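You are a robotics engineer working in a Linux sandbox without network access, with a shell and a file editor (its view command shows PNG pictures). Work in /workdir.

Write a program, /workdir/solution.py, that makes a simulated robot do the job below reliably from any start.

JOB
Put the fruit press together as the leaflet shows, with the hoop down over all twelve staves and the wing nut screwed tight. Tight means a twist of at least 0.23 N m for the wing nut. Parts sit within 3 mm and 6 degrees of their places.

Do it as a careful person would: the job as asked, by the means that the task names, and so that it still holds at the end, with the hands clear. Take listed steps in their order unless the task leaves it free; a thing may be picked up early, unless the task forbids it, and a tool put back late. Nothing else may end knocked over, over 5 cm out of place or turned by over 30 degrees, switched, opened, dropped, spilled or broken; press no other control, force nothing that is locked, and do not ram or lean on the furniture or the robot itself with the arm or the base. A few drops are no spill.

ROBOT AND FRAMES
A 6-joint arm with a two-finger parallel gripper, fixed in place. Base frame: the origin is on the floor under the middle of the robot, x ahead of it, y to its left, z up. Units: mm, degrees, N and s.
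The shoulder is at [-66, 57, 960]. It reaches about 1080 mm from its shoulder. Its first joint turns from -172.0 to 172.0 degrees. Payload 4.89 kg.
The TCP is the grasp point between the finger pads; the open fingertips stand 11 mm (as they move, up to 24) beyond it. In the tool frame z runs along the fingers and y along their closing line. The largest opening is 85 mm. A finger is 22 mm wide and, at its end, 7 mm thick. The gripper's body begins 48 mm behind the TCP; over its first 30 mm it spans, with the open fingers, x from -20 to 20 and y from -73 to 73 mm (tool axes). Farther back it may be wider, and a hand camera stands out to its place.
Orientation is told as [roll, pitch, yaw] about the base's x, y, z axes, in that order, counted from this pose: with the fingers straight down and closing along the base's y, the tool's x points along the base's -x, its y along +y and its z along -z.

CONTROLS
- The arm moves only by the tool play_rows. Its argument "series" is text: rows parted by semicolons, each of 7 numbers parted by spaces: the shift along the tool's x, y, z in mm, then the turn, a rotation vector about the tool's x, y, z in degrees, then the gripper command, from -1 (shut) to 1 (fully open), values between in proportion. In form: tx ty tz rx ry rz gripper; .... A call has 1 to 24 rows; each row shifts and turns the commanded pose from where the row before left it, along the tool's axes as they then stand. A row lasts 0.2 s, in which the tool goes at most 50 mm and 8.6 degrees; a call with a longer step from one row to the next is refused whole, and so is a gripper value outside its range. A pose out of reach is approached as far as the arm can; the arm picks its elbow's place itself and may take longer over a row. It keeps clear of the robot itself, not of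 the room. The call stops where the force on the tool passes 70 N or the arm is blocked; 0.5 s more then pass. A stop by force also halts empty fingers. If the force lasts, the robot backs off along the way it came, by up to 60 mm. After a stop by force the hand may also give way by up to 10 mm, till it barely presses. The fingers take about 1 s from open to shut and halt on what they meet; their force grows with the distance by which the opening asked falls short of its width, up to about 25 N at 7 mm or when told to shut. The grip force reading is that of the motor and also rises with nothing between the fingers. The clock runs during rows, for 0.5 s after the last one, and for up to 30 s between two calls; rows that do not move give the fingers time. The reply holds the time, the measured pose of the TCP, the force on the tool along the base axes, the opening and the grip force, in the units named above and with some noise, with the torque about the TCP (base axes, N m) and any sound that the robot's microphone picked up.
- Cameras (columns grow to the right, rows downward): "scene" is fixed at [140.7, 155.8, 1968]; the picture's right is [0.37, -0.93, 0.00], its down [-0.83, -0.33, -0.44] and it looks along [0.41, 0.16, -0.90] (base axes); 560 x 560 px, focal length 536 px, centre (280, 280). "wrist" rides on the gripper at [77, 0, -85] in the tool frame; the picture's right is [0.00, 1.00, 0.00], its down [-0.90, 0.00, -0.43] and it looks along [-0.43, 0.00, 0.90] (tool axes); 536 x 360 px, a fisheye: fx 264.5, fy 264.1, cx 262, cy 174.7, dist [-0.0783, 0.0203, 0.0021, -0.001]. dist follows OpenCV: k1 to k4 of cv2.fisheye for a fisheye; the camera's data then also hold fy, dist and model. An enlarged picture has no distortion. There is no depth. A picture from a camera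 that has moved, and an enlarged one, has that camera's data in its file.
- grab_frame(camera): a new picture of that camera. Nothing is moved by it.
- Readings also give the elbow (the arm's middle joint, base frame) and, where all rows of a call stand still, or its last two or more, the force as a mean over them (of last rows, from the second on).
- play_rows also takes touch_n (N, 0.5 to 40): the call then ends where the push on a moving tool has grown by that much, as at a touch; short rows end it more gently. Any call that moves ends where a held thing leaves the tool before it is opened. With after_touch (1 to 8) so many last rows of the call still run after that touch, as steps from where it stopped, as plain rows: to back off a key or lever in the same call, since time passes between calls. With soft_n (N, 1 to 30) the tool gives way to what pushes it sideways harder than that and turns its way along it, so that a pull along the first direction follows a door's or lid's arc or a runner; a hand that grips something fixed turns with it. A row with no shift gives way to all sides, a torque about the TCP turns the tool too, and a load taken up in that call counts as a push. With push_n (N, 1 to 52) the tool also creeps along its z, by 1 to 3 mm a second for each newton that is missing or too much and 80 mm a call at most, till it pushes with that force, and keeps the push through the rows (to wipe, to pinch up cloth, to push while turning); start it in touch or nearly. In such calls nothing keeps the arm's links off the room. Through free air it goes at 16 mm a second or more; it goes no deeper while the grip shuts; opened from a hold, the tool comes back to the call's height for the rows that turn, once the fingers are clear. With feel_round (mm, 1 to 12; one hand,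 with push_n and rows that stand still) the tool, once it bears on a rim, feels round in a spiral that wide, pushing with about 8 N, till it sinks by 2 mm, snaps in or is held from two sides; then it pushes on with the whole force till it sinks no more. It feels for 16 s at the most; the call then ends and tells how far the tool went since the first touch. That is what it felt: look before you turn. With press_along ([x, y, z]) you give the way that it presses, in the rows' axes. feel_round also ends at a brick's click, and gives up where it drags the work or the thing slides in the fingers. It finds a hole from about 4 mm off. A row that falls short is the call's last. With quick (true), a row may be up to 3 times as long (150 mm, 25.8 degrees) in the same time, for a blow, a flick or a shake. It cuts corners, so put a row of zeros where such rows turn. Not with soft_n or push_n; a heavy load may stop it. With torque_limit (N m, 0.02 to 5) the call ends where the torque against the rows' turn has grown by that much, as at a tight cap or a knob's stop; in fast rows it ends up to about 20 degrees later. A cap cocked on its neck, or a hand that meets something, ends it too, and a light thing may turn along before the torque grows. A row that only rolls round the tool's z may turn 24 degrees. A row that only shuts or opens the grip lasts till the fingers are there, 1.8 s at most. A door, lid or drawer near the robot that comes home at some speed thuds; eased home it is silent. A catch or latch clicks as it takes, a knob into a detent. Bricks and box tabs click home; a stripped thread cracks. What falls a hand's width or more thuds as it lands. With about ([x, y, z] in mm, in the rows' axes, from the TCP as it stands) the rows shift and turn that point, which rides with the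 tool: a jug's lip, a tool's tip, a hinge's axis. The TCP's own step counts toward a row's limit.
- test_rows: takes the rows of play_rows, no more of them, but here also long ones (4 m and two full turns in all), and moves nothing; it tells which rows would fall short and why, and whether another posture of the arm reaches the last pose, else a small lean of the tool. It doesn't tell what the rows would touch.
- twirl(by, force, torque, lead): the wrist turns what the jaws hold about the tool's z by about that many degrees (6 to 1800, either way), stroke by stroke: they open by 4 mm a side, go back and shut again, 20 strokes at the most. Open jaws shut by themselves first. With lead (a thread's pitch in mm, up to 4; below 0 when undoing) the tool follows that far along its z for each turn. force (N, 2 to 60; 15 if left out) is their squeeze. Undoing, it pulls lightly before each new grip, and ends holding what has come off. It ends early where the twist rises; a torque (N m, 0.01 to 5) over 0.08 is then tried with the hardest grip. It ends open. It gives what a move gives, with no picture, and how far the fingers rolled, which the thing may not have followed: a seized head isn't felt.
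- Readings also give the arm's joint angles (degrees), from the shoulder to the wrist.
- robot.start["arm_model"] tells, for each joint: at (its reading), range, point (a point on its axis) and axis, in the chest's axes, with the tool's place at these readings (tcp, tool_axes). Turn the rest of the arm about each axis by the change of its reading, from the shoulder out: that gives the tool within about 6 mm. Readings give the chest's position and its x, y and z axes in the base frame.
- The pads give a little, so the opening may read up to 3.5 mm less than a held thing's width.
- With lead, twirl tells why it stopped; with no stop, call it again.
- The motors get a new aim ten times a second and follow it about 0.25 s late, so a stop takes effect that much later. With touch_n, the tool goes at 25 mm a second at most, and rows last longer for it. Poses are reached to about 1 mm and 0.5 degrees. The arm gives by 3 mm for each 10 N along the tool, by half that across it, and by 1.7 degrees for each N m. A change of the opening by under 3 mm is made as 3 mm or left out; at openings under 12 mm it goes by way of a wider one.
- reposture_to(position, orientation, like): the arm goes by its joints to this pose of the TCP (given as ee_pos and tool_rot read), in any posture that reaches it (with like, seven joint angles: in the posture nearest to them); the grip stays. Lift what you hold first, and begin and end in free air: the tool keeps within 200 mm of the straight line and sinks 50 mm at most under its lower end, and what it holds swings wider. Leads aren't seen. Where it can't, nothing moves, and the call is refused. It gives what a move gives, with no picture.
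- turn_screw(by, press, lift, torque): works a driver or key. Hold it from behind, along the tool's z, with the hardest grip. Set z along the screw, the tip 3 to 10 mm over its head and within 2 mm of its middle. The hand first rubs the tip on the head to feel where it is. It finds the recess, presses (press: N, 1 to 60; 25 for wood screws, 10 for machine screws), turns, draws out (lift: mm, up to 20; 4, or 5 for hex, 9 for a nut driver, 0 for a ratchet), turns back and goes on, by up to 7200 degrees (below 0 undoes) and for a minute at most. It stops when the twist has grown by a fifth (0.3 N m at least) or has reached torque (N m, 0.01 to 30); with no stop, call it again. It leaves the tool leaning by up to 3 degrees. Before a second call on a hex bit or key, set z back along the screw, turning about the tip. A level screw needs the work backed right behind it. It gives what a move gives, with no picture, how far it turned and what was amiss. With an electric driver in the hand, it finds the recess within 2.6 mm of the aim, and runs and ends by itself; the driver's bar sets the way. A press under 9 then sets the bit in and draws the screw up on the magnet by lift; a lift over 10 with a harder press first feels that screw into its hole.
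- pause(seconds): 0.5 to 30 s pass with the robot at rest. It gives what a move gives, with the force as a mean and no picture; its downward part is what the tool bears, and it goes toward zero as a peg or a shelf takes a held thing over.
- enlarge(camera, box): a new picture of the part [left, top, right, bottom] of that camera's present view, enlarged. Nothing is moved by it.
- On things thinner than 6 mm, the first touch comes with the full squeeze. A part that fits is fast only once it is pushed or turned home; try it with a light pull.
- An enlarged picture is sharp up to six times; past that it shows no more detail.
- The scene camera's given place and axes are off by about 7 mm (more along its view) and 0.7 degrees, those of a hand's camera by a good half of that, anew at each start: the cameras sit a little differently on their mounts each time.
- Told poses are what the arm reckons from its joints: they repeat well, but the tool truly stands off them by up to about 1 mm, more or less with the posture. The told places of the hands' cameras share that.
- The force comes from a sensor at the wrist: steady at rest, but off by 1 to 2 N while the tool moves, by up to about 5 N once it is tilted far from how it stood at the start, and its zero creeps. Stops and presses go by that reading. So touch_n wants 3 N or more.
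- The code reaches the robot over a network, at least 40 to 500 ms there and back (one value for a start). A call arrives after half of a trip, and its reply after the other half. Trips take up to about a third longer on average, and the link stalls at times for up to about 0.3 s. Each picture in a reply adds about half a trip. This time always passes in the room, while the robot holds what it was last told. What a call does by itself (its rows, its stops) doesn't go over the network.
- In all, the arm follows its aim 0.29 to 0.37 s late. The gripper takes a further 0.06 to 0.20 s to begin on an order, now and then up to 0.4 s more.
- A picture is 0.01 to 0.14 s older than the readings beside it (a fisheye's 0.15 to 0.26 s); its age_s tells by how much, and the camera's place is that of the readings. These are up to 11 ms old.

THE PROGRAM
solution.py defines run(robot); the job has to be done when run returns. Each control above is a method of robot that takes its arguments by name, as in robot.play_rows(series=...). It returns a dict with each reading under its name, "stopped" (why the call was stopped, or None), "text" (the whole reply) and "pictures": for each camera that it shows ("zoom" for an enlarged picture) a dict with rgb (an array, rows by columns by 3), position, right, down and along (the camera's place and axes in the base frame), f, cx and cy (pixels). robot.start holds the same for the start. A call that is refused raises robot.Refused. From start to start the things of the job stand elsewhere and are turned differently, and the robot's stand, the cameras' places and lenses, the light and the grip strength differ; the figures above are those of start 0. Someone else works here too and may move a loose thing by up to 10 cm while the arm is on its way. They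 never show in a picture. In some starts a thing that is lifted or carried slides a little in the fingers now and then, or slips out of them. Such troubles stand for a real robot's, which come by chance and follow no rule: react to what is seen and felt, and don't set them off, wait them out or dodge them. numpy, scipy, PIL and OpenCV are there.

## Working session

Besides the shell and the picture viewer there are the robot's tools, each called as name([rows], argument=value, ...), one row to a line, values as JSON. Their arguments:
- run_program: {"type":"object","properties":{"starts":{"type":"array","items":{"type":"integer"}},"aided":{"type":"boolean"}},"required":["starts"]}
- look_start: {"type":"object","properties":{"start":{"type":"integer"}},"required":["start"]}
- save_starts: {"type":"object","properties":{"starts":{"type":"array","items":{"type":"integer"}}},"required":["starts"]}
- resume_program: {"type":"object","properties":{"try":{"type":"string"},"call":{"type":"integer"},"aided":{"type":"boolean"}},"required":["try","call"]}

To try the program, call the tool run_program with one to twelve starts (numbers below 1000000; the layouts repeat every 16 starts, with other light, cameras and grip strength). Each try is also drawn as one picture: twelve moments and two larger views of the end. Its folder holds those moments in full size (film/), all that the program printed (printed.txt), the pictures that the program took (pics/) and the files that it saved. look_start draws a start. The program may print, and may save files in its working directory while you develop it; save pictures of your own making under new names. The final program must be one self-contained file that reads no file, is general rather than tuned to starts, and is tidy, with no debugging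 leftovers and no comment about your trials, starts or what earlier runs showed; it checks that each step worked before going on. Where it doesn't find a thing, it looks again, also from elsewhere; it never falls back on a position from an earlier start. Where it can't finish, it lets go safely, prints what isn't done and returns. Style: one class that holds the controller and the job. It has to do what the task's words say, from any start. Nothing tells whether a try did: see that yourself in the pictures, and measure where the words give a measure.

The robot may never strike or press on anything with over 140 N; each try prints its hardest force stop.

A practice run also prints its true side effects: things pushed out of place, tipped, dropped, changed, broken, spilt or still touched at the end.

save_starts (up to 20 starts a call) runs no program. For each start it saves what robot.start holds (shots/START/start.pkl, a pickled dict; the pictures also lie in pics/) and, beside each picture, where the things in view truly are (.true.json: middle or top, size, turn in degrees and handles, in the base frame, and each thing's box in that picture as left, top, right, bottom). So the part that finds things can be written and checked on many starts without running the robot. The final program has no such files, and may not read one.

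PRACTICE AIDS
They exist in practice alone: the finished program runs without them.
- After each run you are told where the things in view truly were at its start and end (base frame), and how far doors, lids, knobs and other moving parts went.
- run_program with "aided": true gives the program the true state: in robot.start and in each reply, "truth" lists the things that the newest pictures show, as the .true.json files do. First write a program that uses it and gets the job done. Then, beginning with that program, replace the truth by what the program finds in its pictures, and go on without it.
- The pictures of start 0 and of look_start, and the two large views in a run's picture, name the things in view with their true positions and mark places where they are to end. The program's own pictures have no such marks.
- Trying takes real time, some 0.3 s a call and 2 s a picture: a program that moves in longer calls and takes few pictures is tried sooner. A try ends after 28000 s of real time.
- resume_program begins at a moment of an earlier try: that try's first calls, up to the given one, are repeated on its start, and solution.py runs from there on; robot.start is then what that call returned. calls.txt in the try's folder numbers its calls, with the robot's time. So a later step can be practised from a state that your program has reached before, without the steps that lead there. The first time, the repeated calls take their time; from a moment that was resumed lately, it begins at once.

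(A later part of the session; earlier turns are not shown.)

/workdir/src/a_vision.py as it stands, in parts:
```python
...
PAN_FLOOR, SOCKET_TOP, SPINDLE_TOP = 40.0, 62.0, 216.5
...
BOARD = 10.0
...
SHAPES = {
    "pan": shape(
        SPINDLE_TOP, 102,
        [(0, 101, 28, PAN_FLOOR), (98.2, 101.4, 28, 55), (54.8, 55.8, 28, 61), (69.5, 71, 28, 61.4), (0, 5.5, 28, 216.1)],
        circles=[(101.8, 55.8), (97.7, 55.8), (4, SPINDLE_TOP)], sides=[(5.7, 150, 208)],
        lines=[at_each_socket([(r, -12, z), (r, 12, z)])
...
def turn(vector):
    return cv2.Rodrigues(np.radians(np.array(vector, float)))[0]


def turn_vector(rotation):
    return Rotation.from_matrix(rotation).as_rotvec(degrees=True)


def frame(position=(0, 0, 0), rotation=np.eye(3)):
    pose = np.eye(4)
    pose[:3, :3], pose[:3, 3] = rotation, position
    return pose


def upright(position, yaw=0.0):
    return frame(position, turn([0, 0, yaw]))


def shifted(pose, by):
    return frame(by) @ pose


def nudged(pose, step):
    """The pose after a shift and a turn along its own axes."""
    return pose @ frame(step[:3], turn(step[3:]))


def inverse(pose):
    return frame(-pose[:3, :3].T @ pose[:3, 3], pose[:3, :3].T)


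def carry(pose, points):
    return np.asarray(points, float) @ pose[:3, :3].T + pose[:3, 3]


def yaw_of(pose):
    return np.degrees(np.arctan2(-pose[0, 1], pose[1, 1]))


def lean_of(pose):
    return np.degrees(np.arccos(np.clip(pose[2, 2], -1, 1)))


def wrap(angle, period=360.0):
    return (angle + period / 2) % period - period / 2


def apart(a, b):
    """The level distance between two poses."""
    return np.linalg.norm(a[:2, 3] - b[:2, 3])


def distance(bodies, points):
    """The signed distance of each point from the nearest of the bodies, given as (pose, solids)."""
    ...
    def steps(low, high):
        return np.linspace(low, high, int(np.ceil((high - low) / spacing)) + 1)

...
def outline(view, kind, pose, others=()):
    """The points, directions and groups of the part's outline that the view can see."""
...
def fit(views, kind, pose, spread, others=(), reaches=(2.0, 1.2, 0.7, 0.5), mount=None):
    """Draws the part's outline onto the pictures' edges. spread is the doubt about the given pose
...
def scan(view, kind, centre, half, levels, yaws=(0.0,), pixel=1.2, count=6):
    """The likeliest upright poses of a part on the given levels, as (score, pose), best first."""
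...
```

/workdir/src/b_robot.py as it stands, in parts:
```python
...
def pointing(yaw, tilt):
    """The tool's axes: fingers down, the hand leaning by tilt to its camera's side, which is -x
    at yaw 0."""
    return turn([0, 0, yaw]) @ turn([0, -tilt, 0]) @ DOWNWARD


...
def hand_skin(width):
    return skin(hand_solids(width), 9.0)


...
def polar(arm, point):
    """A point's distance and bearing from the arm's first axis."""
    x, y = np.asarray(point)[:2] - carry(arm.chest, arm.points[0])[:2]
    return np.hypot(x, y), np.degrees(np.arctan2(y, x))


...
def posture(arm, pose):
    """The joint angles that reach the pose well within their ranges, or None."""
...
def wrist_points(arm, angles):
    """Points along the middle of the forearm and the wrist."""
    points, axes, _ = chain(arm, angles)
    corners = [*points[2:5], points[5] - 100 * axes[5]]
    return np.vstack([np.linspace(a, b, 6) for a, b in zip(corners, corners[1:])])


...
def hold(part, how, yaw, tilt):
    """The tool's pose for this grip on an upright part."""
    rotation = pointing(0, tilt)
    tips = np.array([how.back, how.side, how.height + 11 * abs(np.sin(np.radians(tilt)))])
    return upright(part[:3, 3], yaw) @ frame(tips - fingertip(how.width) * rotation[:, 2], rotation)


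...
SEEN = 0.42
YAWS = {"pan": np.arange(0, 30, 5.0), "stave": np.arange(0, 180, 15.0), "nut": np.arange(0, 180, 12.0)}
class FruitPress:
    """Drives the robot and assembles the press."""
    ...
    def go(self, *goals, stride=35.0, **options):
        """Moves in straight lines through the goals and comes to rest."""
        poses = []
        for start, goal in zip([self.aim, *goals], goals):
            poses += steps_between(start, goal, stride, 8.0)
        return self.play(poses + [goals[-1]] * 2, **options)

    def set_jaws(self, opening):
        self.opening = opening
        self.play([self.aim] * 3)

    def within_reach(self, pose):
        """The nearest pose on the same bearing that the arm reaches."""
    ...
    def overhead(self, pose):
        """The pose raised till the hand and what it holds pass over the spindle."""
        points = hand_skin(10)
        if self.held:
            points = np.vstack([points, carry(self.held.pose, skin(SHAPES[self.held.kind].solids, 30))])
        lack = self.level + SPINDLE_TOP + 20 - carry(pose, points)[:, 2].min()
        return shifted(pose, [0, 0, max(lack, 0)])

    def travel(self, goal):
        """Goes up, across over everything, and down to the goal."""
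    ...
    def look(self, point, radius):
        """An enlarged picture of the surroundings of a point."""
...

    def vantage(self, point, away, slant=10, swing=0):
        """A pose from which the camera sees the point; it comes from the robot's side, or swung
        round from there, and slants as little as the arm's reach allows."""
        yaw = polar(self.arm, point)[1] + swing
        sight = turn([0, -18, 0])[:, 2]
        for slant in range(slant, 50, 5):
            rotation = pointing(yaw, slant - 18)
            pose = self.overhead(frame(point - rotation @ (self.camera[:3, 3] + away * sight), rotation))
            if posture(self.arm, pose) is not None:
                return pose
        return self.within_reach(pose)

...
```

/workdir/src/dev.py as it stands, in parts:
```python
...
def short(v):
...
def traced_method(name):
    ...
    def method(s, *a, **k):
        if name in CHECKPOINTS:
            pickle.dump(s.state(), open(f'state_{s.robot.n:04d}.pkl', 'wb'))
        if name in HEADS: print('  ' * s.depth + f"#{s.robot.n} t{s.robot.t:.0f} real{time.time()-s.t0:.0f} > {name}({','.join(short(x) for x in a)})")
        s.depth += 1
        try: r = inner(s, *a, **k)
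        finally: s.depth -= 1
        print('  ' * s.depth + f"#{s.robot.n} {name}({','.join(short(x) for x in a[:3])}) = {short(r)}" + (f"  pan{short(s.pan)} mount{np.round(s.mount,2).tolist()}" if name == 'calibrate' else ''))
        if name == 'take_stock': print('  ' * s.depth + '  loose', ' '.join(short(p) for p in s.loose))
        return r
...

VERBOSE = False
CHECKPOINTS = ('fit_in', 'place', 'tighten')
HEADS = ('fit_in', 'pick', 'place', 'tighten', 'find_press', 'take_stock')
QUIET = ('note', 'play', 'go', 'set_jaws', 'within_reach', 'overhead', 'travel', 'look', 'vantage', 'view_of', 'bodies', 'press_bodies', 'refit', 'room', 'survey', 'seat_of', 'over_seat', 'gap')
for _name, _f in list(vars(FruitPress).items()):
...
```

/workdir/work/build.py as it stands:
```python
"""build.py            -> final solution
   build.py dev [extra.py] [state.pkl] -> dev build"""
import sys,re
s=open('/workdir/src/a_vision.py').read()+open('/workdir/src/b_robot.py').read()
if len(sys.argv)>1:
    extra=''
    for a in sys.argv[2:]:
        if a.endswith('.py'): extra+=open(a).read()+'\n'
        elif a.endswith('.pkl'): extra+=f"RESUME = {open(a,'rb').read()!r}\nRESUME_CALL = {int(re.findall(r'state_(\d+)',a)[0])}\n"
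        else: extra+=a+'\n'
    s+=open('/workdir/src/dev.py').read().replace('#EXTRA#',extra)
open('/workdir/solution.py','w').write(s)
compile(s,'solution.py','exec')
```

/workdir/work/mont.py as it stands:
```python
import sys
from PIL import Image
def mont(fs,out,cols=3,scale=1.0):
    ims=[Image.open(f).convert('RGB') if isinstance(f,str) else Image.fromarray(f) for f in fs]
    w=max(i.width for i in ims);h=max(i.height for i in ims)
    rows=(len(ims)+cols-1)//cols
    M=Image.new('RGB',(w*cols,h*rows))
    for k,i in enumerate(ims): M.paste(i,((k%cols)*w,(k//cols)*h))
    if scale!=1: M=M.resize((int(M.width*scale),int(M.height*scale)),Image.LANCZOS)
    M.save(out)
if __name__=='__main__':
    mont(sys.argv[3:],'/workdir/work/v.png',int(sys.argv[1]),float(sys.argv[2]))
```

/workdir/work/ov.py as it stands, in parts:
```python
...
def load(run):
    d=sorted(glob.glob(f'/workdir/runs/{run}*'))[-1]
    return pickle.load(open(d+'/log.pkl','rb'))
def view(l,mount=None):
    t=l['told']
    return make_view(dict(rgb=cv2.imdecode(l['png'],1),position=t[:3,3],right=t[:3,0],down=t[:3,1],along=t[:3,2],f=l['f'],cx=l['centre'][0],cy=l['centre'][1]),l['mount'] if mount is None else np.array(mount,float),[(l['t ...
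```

View /workdir/work/v.png

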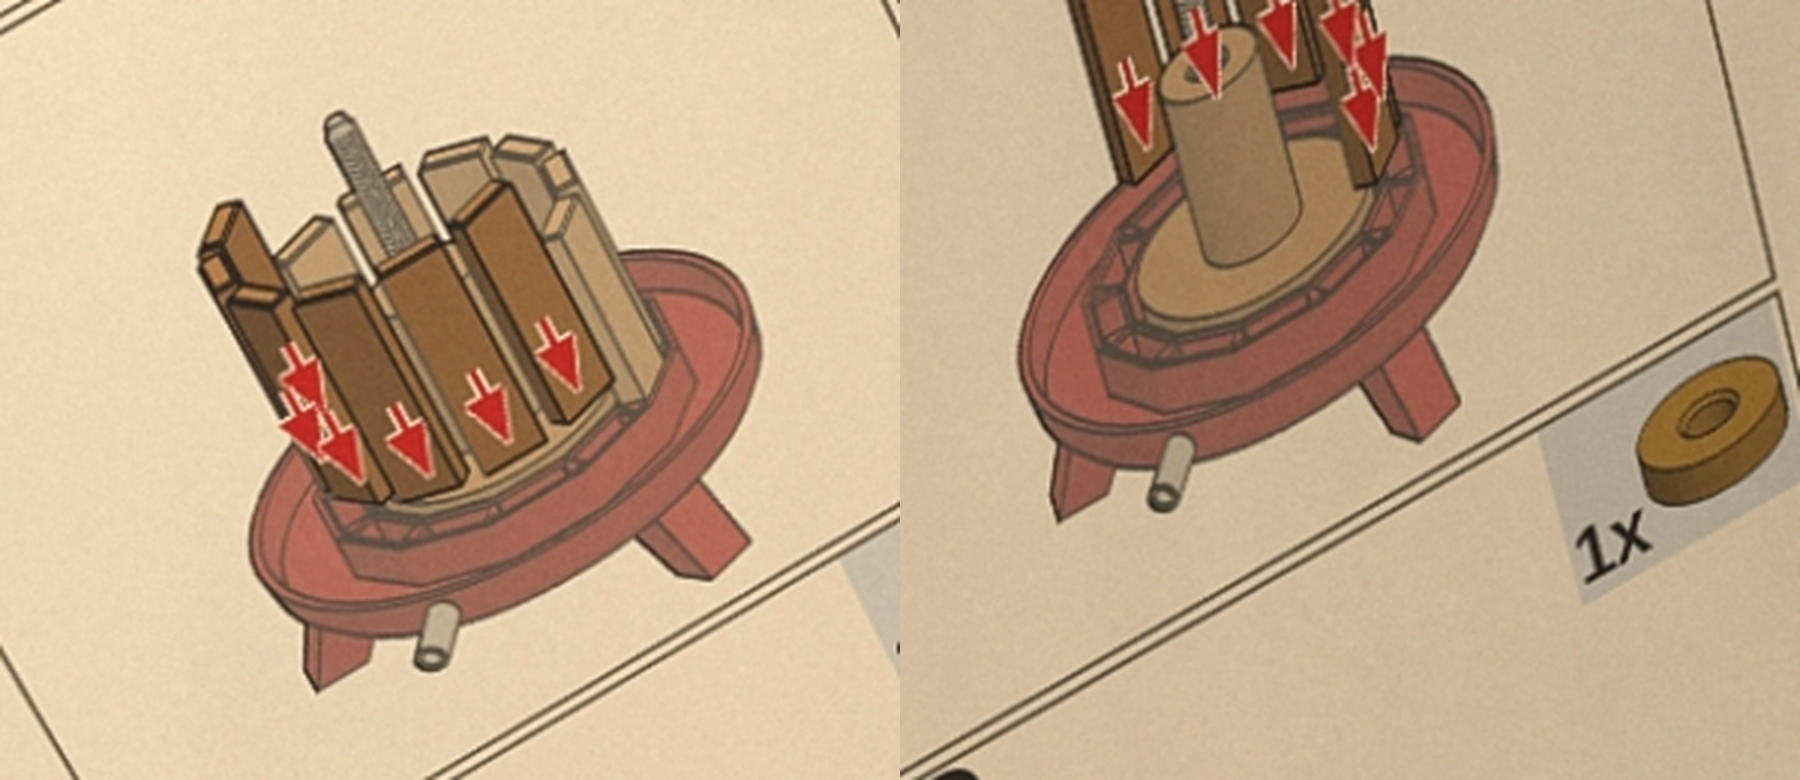

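```bash
cd /workdir && sed -i "s#d=sorted(glob.glob(f'/workdir/runs/{run}\*'))\[-1\]#d=sorted(glob.glob(f'/workdir/runs/{run}') or glob.glob(f'/workdir/runs/{run}*'))[-1]#" work/ov.py && python - <<'EOF'
import sys; sys.path.insert(0,'/workdir/work')
from ov import *
A=load('008_start1'); B=load('008_start14')
mont([view(A[i]).rgb for i in (2,3,4)]+[view(B[i]).rgb for i in (0,3,4)],'/workdir/work/v.png',3,1.1)
EOF
```

```text
(no output)
```

View /workdir/work/v.png

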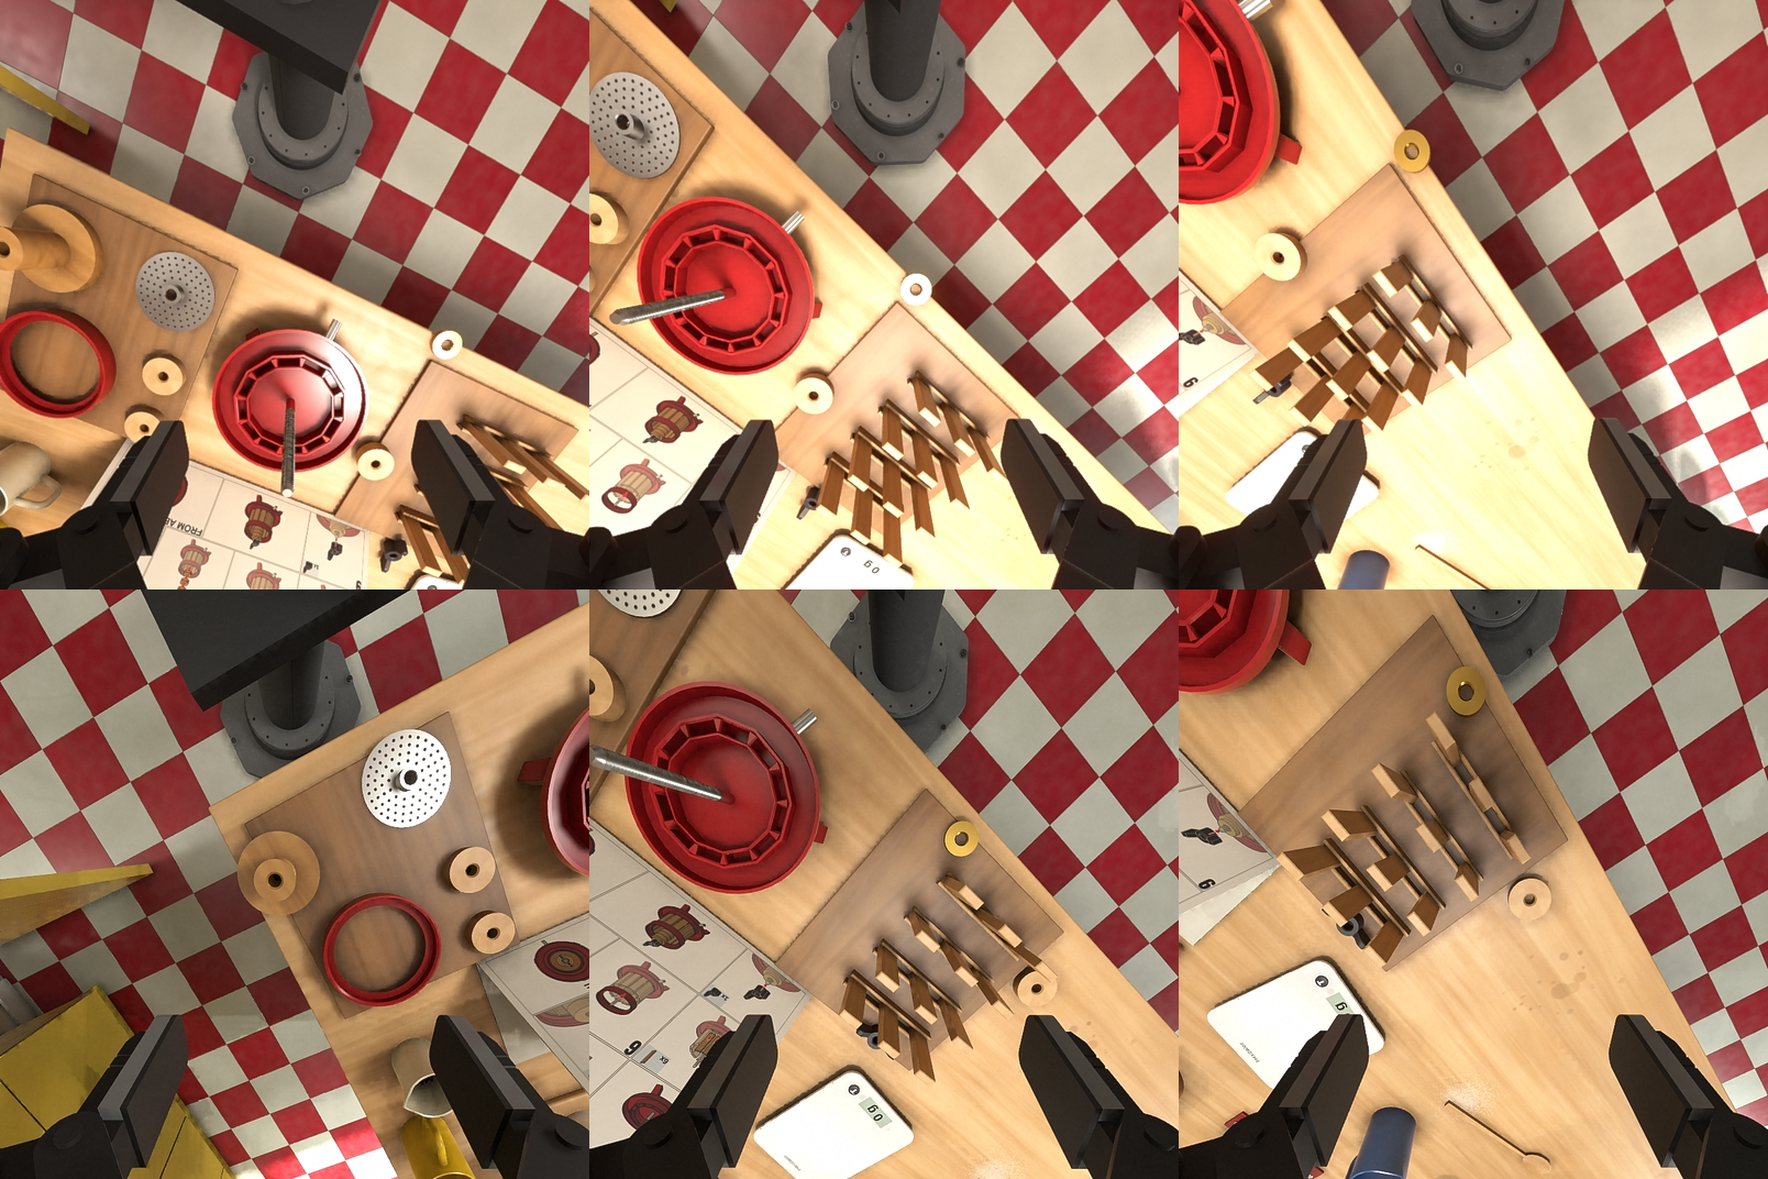

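```bash
cd /workdir && python - <<'EOF'
s=open('src/b_robot.py').read()
i=s.index('    def vantage(self')
s=s[:i]+'''    def vantage(self, point, away, slant, swing):
        """A pose from which the camera sees the point; it comes from the robot's side, or swung
        round from there, and slants no more than asked unless the arm's reach needs it."""
        yaw = polar(self.arm, point)[1] + swing
        sight = turn([0, -18, 0])[:, 2]
        for slant in [*range(slant, 50, 5), *range(slant, -10, -10)]:
            rotation = pointing(yaw, slant - 18)
            pose = self.overhead(frame(point - rotation @ (self.camera[:3, 3] + away * sight), rotation))
            if posture(self.arm, pose) is not None:
                return pose
        return self.within_reach(pose)

    def view_of(self, point, radius, away, slant=10, swing=0):
        self.travel(self.vantage(point, away, slant, swing))
        view = self.look(point, radius)
        view.spot, view.half = point, radius
        return view

    def press_bodies(self):
        bodies = [(self.pan, SHAPES["pan"].solids + SHAPES["spout"].solids)]
        return bodies + [(self.pan @ done.seat, SHAPES[done.kind].solids) for done in self.seated]

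    def bodies(self, without=None):
        """The press and the loose parts."""
        return self.press_bodies() + [(part.pose, SHAPES[part.kind].solids)
                                      for part in self.loose if part is not without]

    # ----------------------------------------------------------------------------- the pan

    def spot_pan(self, view, centre, half, levels, others=()):
        """The pan's likeliest pose in one view, with its support."""
        options = [(0.0, None)]
        for _, rough in scan(view, "pan", centre, half, levels, YAWS["pan"], pixel=2.5, count=2):
            nearby = rough[2, 3] + np.array([-6, 0, 6])
            for _, pose in scan(view, "pan", rough[:3, 3], 8, nearby, YAWS["pan"], count=1):
                bodies = [(pose @ seat, solids) for seat, solids in others]
                pose = fit([view], "pan", pose, [3, 3, 6, 0, 0, 3], bodies)
                options.append((support([view], "pan", pose, bodies), pose))
        return max(options, key=lambda option: option[0])

    def calibrate(self, rough):
        """Measures the pan and the camera's mount from all round; tells whether the views agree."""
        views, poses = [], []
        for away, slant, swing in ((330, 10, -75), (260, 35, -20), (380, 10, 30), (280, 30, 70)):
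            view = self.view_of(carry(rough, [0, 0, 70]), 140, away, slant, swing)
            score, pose = self.spot_pan(view, rough[:3, 3], 110, [rough[2, 3]])
            if score > SEEN:
                views, poses, rough = views + [view], poses + [pose], pose
        if len(views) < 3:
            return False
        slopes = np.vstack([np.c_[np.eye(3), -view.told[:3, :3]] for view in views] + [0.2 * np.eye(6)[3:]])
        places = np.r_[np.concatenate([pose[:3, 3] for pose in poses]), np.zeros(3)]
        solution = np.linalg.lstsq(slopes, places, rcond=None)[0]
        mount = np.r_[solution[3:], np.zeros(3)]
        for view in views:
            view.pose = nudged(view.told, mount)
        pan = fit(views, "pan", upright(solution[:3], yaw_of(rough)), [3, 3, 5, 0, 0, 3],
                  reaches=(2.0, 1.4, 1.0, 0.7, 0.5), mount=mount)
        if min(support([view], "pan", pan) for view in views) < SEEN:
            return False
        self.mount, self.level = mount, pan[2, 3]
        self.pan = max((pan @ upright([0, 0, 0], angle) for angle in range(0, 360, 30)),
                       key=lambda pose: support(views, "spout", pose))
        return True

    def find_pan(self):
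        for x, y in ((500, 250), (500, -100), (450, 600), (320, 250), (680, 250), (680, -100), (650, 550)):
            spot = carry(self.arm.chest, [x, y, self.level - self.arm.chest[2, 3]])
            view = self.view_of(spot, 300, 440)
            score, rough = self.spot_pan(view, spot, 220, self.level + np.arange(-60, 61, 12))
            if score > SEEN and (self.calibrate(rough) or self.calibrate(rough)):
                return
        raise RuntimeError("the pan was not found")

    def hiding_pan(self):
        """What may hide the pan: the seated parts and the held one."""
        held = [(self.tool @ self.held.pose, SHAPES[self.held.kind].solids)] if self.held else []
        return self.press_bodies()[1:] + held

    def track_pan(self, view):
        """Measures the pan anew; tells whether the view shows it where it was."""
        pose = fit([view], "pan", self.pan, [2, 2, 1, 0, 0, 1.5], self.hiding_pan(), (1.5, 1.0, 0.7, 0.5))
        if support([view], "pan", pose, self.hiding_pan()) < SEEN:
            return False
        self.pan = pose
        return True

    def refind_pan(self):
        """Finds the pan after it was moved, and returns the view that shows it."""
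        seated = [(done.seat, SHAPES[done.kind].solids) for done in self.seated]
        for swing in (0, 60, -60, 30):
            view = self.view_of(carry(self.pan, [0, 0, 60]), 240, 420, 10, swing)
            score, pose = self.spot_pan(view, self.pan[:3, 3], 130, [self.level], seated)
            if score > SEEN - 0.1:
                self.pan = max((upright([*pose[:2, 3], self.level], yaw_of(pose) + angle)
                                for angle in range(0, 360, 30)),
                               key=lambda pan: support([view], "spout", pan)
                               - abs(wrap(yaw_of(pan) - yaw_of(self.pan))) / 200)
                if self.track_pan(view):
                    return view
        raise RuntimeError("the pan is no longer to be seen")

    # ---------------------------------------------------------------------- the loose parts

    def refit(self, views, kind, pose, others):
        """A part's pose drawn onto the views, with its support."""
        tipping = 1.0 if kind == "stave" else 0
        pose = fit(views, kind, pose, [3, 3, 1, tipping, tipping, 8 if kind in YAWS else 0], others)
        return support(views, kind, pose, others), pose

    def take_stock(self, views, kinds):
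        """Searches the views for parts of these kinds and notes those that two views bear out."""
        press, found = self.press_bodies(), []
        for kind in kinds:
            guesses = [guess for view in views for guess in scan(
                view, kind, view.spot, view.half, self.level + np.array([0, BOARD]), YAWS.get(kind, (0.0,)),
                count=24 if kind == "stave" else 6)]
            tried = []
            for score, pose in sorted(guesses, key=lambda guess: -guess[0]):
                showing = [view for view in views if len(outline(view, kind, pose, press)[0]) > 15
                           and np.linalg.norm(view.spot[:2] - pose[:2, 3]) < 1.2 * view.half]
                if score > 0.4 and len(showing) > 1 and apart(pose, self.pan) > 100 and all(
                        np.linalg.norm(pose - other) > 6 for other in tried):
                    tried.append(pose)
                    score, pose = self.refit(showing, kind, pose, press)
                    found.append(SimpleNamespace(kind=kind, pose=pose, score=score))
        for part in sorted(found, key=lambda part: -part.score):
            wanted = sum(step.kind == part.kind for step in self.steps[len(self.seated):])
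            known = sum(other.kind == part.kind for other in self.loose)
            if part.score > SEEN and known < wanted and all(
                    apart(part.pose, other.pose) > 0.6 * (SHAPES[part.kind].radius + SHAPES[other.kind].radius)
                    for other in self.loose):
                self.loose.append(part)
        self.back_edge = max([self.back_edge, self.pan[0, 3] + 120]
                             + [part.pose[0, 3] + SHAPES[part.kind].radius + 8 for part in self.loose])

    def survey(self, kinds, forward=0, swing=0):
        """Sweeps the table to both sides of the pan."""
        spots = [self.pan[:3, 3] + [forward, side, 0] for side in np.arange(-440, 500, 155)]
        if self.tool[1, 3] > self.pan[1, 3]:
            spots.reverse()
        self.take_stock([self.view_of(spot, 240, 400, 5, swing) for spot in spots], kinds)

    def review(self, part):
        """Looks at a part and at its neighbours and notes what has moved. Returns the view, or
        None if the part is not where it was."""
        spot = carry(part.pose, [0, 0, SHAPES[part.kind].height / 2])
        view = self.view_of(spot, 110 if part.kind == "stave" else 190, 330)
        missing = []
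        for other in self.loose:
            if other is part or (other.kind != "stave" and apart(other.pose, part.pose) < view.half):
                score, pose = self.refit([view], other.kind, other.pose, self.bodies(other))
                if score > SEEN - 0.1:
                    other.pose = pose
                else:
                    missing.append(other)
        if apart(self.pan, part.pose) < view.half + 40 and not self.track_pan(view):
            self.refind_pan()
        if missing:
            self.loose = [other for other in self.loose if all(other is not gone for gone in missing)]
            views = [self.view_of(spot, 230, 400, 5, swing) for swing in (-50, 50)]
            self.take_stock(views, dict.fromkeys(gone.kind for gone in missing))
        return None if any(part is gone for gone in missing) else view

    def find(self, kind):
        """The nearest loose part of this kind, with a fresh view of it."""
        sweeps = [(0, 0), (110, 40), (-110, -40), (60, -60)]
        for _ in range(20):
            parts = [part for part in self.loose if part.kind == kind]
            if parts:
                part = min(parts, key=lambda part: polar(self.arm, part.pose[:3, 3])[0])
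                view = self.review(part)
                if view:
                    return part, view
            elif sweeps:
                self.survey([kind], *sweeps.pop(0))
        raise RuntimeError(f"no {kind} was found")

    # ------------------------------------------------------------------------------ picking

    def room(self, tool, opening, bodies):
        """How far the hand and the wrist stay from the bodies and from what stands at the back
        of the table; None if the arm does not reach."""
        angles = posture(self.arm, tool)
        if angles is None:
            return None
        back = frame([self.back_edge, 0, self.level], turn([0, 20, 0])), [(0, 500, -2000, 2000, -100, 600)]
        bodies = [body for body in bodies if apart(body[0], tool) < 380] + [back]
        return min(distance(bodies, carry(tool, hand_skin(opening))).min(),
                   distance(bodies, wrist_points(self.arm, angles)).min() - 58)

    def awkwardness(self, tool, opening, bodies, lift):
        """Small for a pose with room around it in which the hand comes from the robot's side."""
        room = self.room(tool, opening, bodies)
        if room is None or posture(self.arm, shifted(tool, [0, 0, lift])) is None:
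            return np.inf
        return 1000 * (room < 0) + 3 * max(0, 18 - room) + 0.1 * (180 - lean_of(tool)) \\
            + 0.06 * abs(wrap(yaw_of(tool) - 0.7 * polar(self.arm, tool[:3, 3])[1]))

    def grips_on(self, part, step):
        """The yaws and tilts with which the part can be taken, best first."""
        yaws = yaw_of(part.pose) + np.array([0, 180]) if part.kind in YAWS else np.arange(0, 360, 15)
        bodies = self.bodies(part) + [body for body in self.fixtures if part.kind != "stave"]
        options = sorted((self.awkwardness(hold(part.pose, step.how, yaw, tilt), step.how.opening, bodies, 45),
                          yaw, tilt) for yaw in yaws for tilt in step.how.tilts)
        return [option[1:] for option in options if option[0] < np.inf]

    def pick(self, step):
        """Takes up a part for this step; tells whether it is in the hand."""
        how, height = step.how, SHAPES[step.kind].height
        part, first_view = self.find(step.kind)
        options = self.grips_on(part, step)
        if not options:
            raise RuntimeError(f"the {step.kind} is out of reach")
        yaw, tilt = options[0]
        above = [0, 0, height - how.height + 25]
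        self.opening = how.opening
        self.travel(shifted(hold(part.pose, how, yaw, tilt), above))
        view = self.look(carry(part.pose, [0, 0, height / 2]), max(SHAPES[step.kind].radius, height / 2) + 20)
        _, pose = self.refit([first_view, view], step.kind, part.pose, self.bodies(part))
        if support([view], step.kind, pose, self.bodies(part)) < SEEN - 0.1:
            return False
        yaw = yaw + wrap(yaw_of(pose) - yaw, 180) if step.kind in YAWS else yaw
        part.pose = pose = pose @ upright([0, 0, 0], yaw - yaw_of(pose))
        goal = pose @ hold(np.eye(4), how, 0, tilt)
        self.go(shifted(goal, [0, 0, above[2] - 15]))
        if not self.go(goal, touch_n=5):
            if self.tool[2, 3] > goal[2, 3] + 4:
                self.go(shifted(self.aim, above))
                return False
            self.go(shifted(self.aim, [0, 0, 2]))
        self.set_jaws(0)
        if abs(self.width - how.width + 1) > 3.5:
            self.set_jaws(how.opening)
            self.go(shifted(self.aim, above))
            return False
        self.loose = [other for other in self.loose if other is not part]
        self.held = SimpleNamespace(kind=step.kind, pose=inverse(self.tool) @ pose)
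        self.go(shifted(self.aim, [0, 0, 35]), stride=12)
        return True

    # ------------------------------------------------------------------------------ placing

    def over_seat(self, step, yaw, z):
        """The tool's pose that holds the part upright over its seat, with its underside at z."""
        return self.pan @ upright([*step.seat[:2, 3], z], yaw) @ inverse(self.held.pose)

    def seat_yaw(self, step):
        """How to turn the held part on the pan so that the hand has most room."""
        yaws = yaw_of(step.seat) + np.array([0, 180]) if step.kind == "stave" else np.arange(0, 360, 15)
        bodies = self.bodies()[len(self.seated) + 1:]
        return min(yaws, key=lambda yaw: self.awkwardness(
            self.over_seat(step, yaw, step.seat[2, 3]), step.how.opening, bodies, step.entry - step.seat[2, 3] + 20))

    def measure_held(self):
        """Measures how the part lies in the fingers; tells whether it was seen."""
        kind, pose = self.held.kind, self.tool @ self.held.pose
        height = SHAPES[kind].height
        view = self.look(carry(pose, [0, 0, height / 2]), max(SHAPES[kind].radius, height / 2) + 15)
        others = self.press_bodies()
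        pose = fit([view], kind, pose, [2, 1, 2, 2, 3, 1 if kind in YAWS else 0], others, (3, 2, 1.2, 0.7, 0.5))
        score = support([view], kind, pose, others)
        if score > SEEN - 0.1:
            self.held.pose = inverse(self.tool) @ pose
        return score > SEEN - 0.1

    def measure_pan(self, step):
        """Measures the pan from where the hand stands; tells whether it was where it had been."""
        return self.track_pan(self.look(carry(self.pan, [*step.seat[:2, 3] / 2, SOCKET_TOP]), 110))

    def gap(self, step):
        """How far the held part's underside stands over its seat."""
        return (inverse(self.pan @ step.seat) @ self.tool @ self.held.pose)[2, 3]

    def place(self, step):
        """Sets the held part on its seat and lets go."""
        yaw = self.seat_yaw(step)
        self.travel(self.over_seat(step, yaw, SPINDLE_TOP + 20))
        self.measure_held()
        if not self.measure_pan(step):
            self.refind_pan()
            yaw = self.seat_yaw(step)
            self.travel(self.over_seat(step, yaw, SPINDLE_TOP + 20))
        self.go(self.over_seat(step, yaw, SPINDLE_TOP + 10), self.over_seat(step, yaw, step.entry + 8), stride=25)
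        if step.kind == "stave":
            self.measure_held()
            self.measure_pan(step)
        self.go(self.over_seat(step, yaw, step.entry + 3))
        for force in (6, 10, 14):
            self.go(self.over_seat(step, yaw, step.seat[2, 3] - 6), touch_n=force)
            if self.gap(step) < 1.5:
                break
        else:
            self.measure_held()
        return self.gap(step)

    def release(self, step):
        self.set_jaws(step.how.width + 9)
        self.held = None
        self.go(shifted(self.aim, [0, 0, 25]), stride=12)

    def sits(self, step):
        """Looks at the press; tells whether the step's part is on its seat."""
        view = self.view_of(carry(self.pan, [0, 0, 100]), 125, 300, 20)
        if not self.track_pan(view):
            view = self.refind_pan()
        seat = self.pan @ step.seat
        others = self.press_bodies()[:-1]
        tipping = 1.0 if step.kind == "stave" else 0
        pose = fit([view], step.kind, seat, [0.5, 0.5, 2, tipping, tipping, 0], others)
        return support([view], step.kind, pose, others), inverse(seat) @ pose

    def fit_in(self, step):
        for _ in range(4):
            if self.pick(step):
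                if self.place(step) > 3:
                    raise RuntimeError("not seated")
                self.release(step)
                self.seated.append(step)
                self.sits(step)
                return
        raise RuntimeError("not picked")

    def assemble(self):
        if self.pan is None:
            self.find_pan()
            self.survey(dict.fromkeys(step.kind for step in self.steps))
            self.fixtures = [(part.pose, [(-30, 30, -14, 14, 0, 18)])
                             for part in self.loose if part.kind == "stave"]
        for step in self.steps[len(self.seated):]:
            self.fit_in(step)


def run(robot):
    FruitPress(robot).assemble()
'''
open('src/b_robot.py','w').write(s)
d=open('src/dev.py').read()
d=d.replace("'room', 'survey', 'seat_of', 'over_seat', 'gap')","'room', 'survey', 'seat_of', 'over_seat', 'gap', 'hiding_pan', 'awkwardness', 'measure_pan')")
d=d.replace('''if name == 'calibrate' else ''))''','''if name == 'calibrate' else '') + (f"  pan{short(s.pan)} s{LAST[0]:.2f}" if name == 'track_pan' else '') + (f" s{LAST[0]:.2f} moved{short(inverse(before) @ s.held.pose)}{turn_vector((inverse(before) @ s.held.pose)[:3,:3])} w{s.width}" if name == 'measure_held' and s.held else ''))''')
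d=d.replace("        s.depth += 1\n","        s.depth += 1; before = s.held and s.held.pose\n")
d=d.replace("VERBOSE = False","""LAST = [0]
_support = support
def support(*a, **k):
    LAST[0] = _support(*a, **k)
    return LAST[0]
VERBOSE = False""")
open('src/dev.py','w').write(d)
EOF
python work/build.py dev "VERBOSE=True
def MAIN(d):
    d.steps=d.steps
    d.find_pan(); d.survey(dict.fromkeys(step.kind for step in d.steps))
    d.fixtures = [(part.pose, [(-30, 30, -14, 14, 0, 18)]) for part in d.loose if part.kind == 'stave']
    for st in d.steps[:5]: d.fit_in(st)
"
```

```text
(no output)
```

run_program(starts=[0])

```text
start 0: the program ran to its end; ended at 360 s after 199 calls; force stops 0; side effects: none; picture: runs/009_start0/film.png
truly, at the start (base frame, mm): fruit press pan middle [609.0, 256.0, 1008.0], turned -96.0 degrees; beech stave middle [515.0, 612.0, 962.0], turned -90.0 degrees; beech stave middle [515.0, 555.0, 962.0], turned -90.0 degrees; beech stave middle [515.0, 498.0, 962.0], turned -90.0 degrees; beech stave middle [575.0, 612.0, 962.0], turned -90.0 degrees; beech stave middle [575.0, 555.0, 962.0], turned -90.0 degrees; beech stave middle [575.0, 498.0, 962.0], turned -90.0 degrees; beech stave middle [635.0, 612.0, 962.0], turned -90.0 degrees; beech stave middle [635.0, 555.0, 962.0], turned -90.0 degrees; beech stave middle [635.0, 498.0, 962.0], turned -90.0 degrees; beech stave middle [695.0, 612.0, 962.0], turned -90.0 degrees; beech stave middle [695.0, 555.0, 962.0], turned -90.0 degrees; beech stave middle [695.0, 498.0, 962.0], turned -90.0 degrees; strainer disc middle [478.0, 55.0, 919.0], turned -85.0 degrees; pressing ram middle [517.0, -93.0, 955.0], turned -90.0 degrees; basket hoop middle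 [673.0, -71.0, 924.0], turned -90.0 degrees
truly, at the end (base frame, mm): fruit press pan middle [609.0, 256.0, 1008.0], turned -96.0 degrees; beech stave middle [515.0, 612.0, 962.0], turned -90.0 degrees; beech stave middle [646.0, 198.0, 994.0], turned -155.0 degrees; beech stave middle [614.0, 193.0, 994.0], turned 174.0 degrees; beech stave middle [575.0, 612.0, 962.0], turned -90.0 degrees; beech stave middle [670.0, 219.0, 994.0], turned -125.0 degrees; beech stave middle [575.0, 498.0, 962.0], turned -90.0 degrees; beech stave middle [635.0, 612.0, 962.0], turned -90.0 degrees; beech stave middle [635.0, 555.0, 962.0], turned -90.0 degrees; beech stave middle [635.0, 498.0, 962.0], turned -90.0 degrees; beech stave middle [695.0, 612.0, 962.0], turned -90.0 degrees; beech stave middle [695.0, 555.0, 962.0], turned -90.0 degrees; beech stave middle [695.0, 498.0, 962.0], turned -90.0 degrees; strainer disc middle [619.0, 255.0, 951.0], turned -31.0 degrees; pressing ram middle [619.0, 255.0, 990.0], turned -49.0 degrees; basket hoop middle [673.0, -71.0, 924.0], turned -90.0 degrees
ck_pan(view77) = True  pan<620.0,256.3,899.7 y174.1 l0.0> s0.81
    #191 t349 play n3 ok=True <668.5,218.2,1074.2 y54.8 l23.1> err[-0.4  0.7 -0.5][-0.1  0.3  0. ] F[-1.4 -0.3 -0.3] M[0.06 -0.19 -0.06] w10.1
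      #192 play_rows stopped=stopped in row 2: the force on the tool changed by as much as was asked; the commanded pose now lies on the row's line, as far along as the tool got {'stopped in row 2': "the force on the tool changed by as much as was asked; the commanded pose now lies on the row's line, as far along as the tool got"}
    #192 t351 play{'touch_n': 6} n3 ok=False <668.7,218.0,1051.9 y54.8 l23.1> err[-0.2  0.5  8.2][-0.2  0.3  0. ] F[-1.  -0.2  0.5] M[0.03 -0.25 -0.07] w10.1
      #193 play_rows stopped=stopped in row 2: the force on the tool changed by as much as was asked; the commanded pose now lies on the row's line, as far along as the tool got {'stopped in row 2': "the force on the tool changed by as much as was asked; the commanded pose now lies on the row's line, as far along as the tool got"}
    #193 t352 play{'touch_n': 10} n3 ok=False <668.7,217.9,1051.9 y54.8 l23.2> err[-0.2  0.4  8.2][-0.1  0.4  0. ] F[-1.3 -0.2  0.3] M[0.06 -0.27 -0.07] w10.1
      #194 play_rows stopped=stopped in row 3: the force on the tool changed by as much as was asked; the commanded pose now lies on the row's line, as far along as the tool got {'mean force': [-2.16, -0.83, 14.24], 'stopped in row 3': "the force on the tool changed by as much as was asked; the commanded pose now lies on the row's line, as far along as the tool got"}
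    #194 t353 play{'touch_n': 14} n3 ok=False <668.7,217.6,1051.9 y54.9 l23.3> err[-0.2  0.1  8.2][-0.1  0.5  0.1] F[-1.6 -0.4  0.2] M[0.07 -0.30 -0.07] w10.1
    #195 measure_held() = True s0.81 moved<-0.2,-0.2,-0.3 y-0.3 l0.2>[-0.1  0.2 -0.3] w10.1
  #195 place(stave 3) = 1.94
    #196 t355 play n3 ok=True <668.8,217.6,1051.9 y54.9 l23.3> err[0.1 0.  0. ][0. 0. 0.] F[-1.5 -0.2 -0.4] M[0.05 -0.23 -0.06] w19.1
    #197 t357 play n5 ok=True <669.3,217.7,1076.7 y54.9 l23.3> err[ 0.6  0.1 -0.2][0. 0. 0.] F[-1.6 -0.5 -0.7] M[0.10 -0.24 -0.07] w19.1
  #197 release(stave 3) = None
    #198 t360 play n12 ok=True <599.7,246.3,1199.8 y24.7 l1.9> err[ 0.4 -0.  -0.6][ 0.2 -0.1  0.1] F[ 0.  -0.7  0.1] M[0.10 -0.02 0.02] w18.9
    #199 track_pan(view79) = True  pan<620.3,255.7,899.5 y174.0 l0.0> s0.78
  #199 sits(stave 3) = [0.62,<-0.1,0.1,1.0 y-0.0 l0.3>]
#199 fit_in(stave 3) = None
END real 325.78160190582275 sim 360.2 calls 199 pics 80
```

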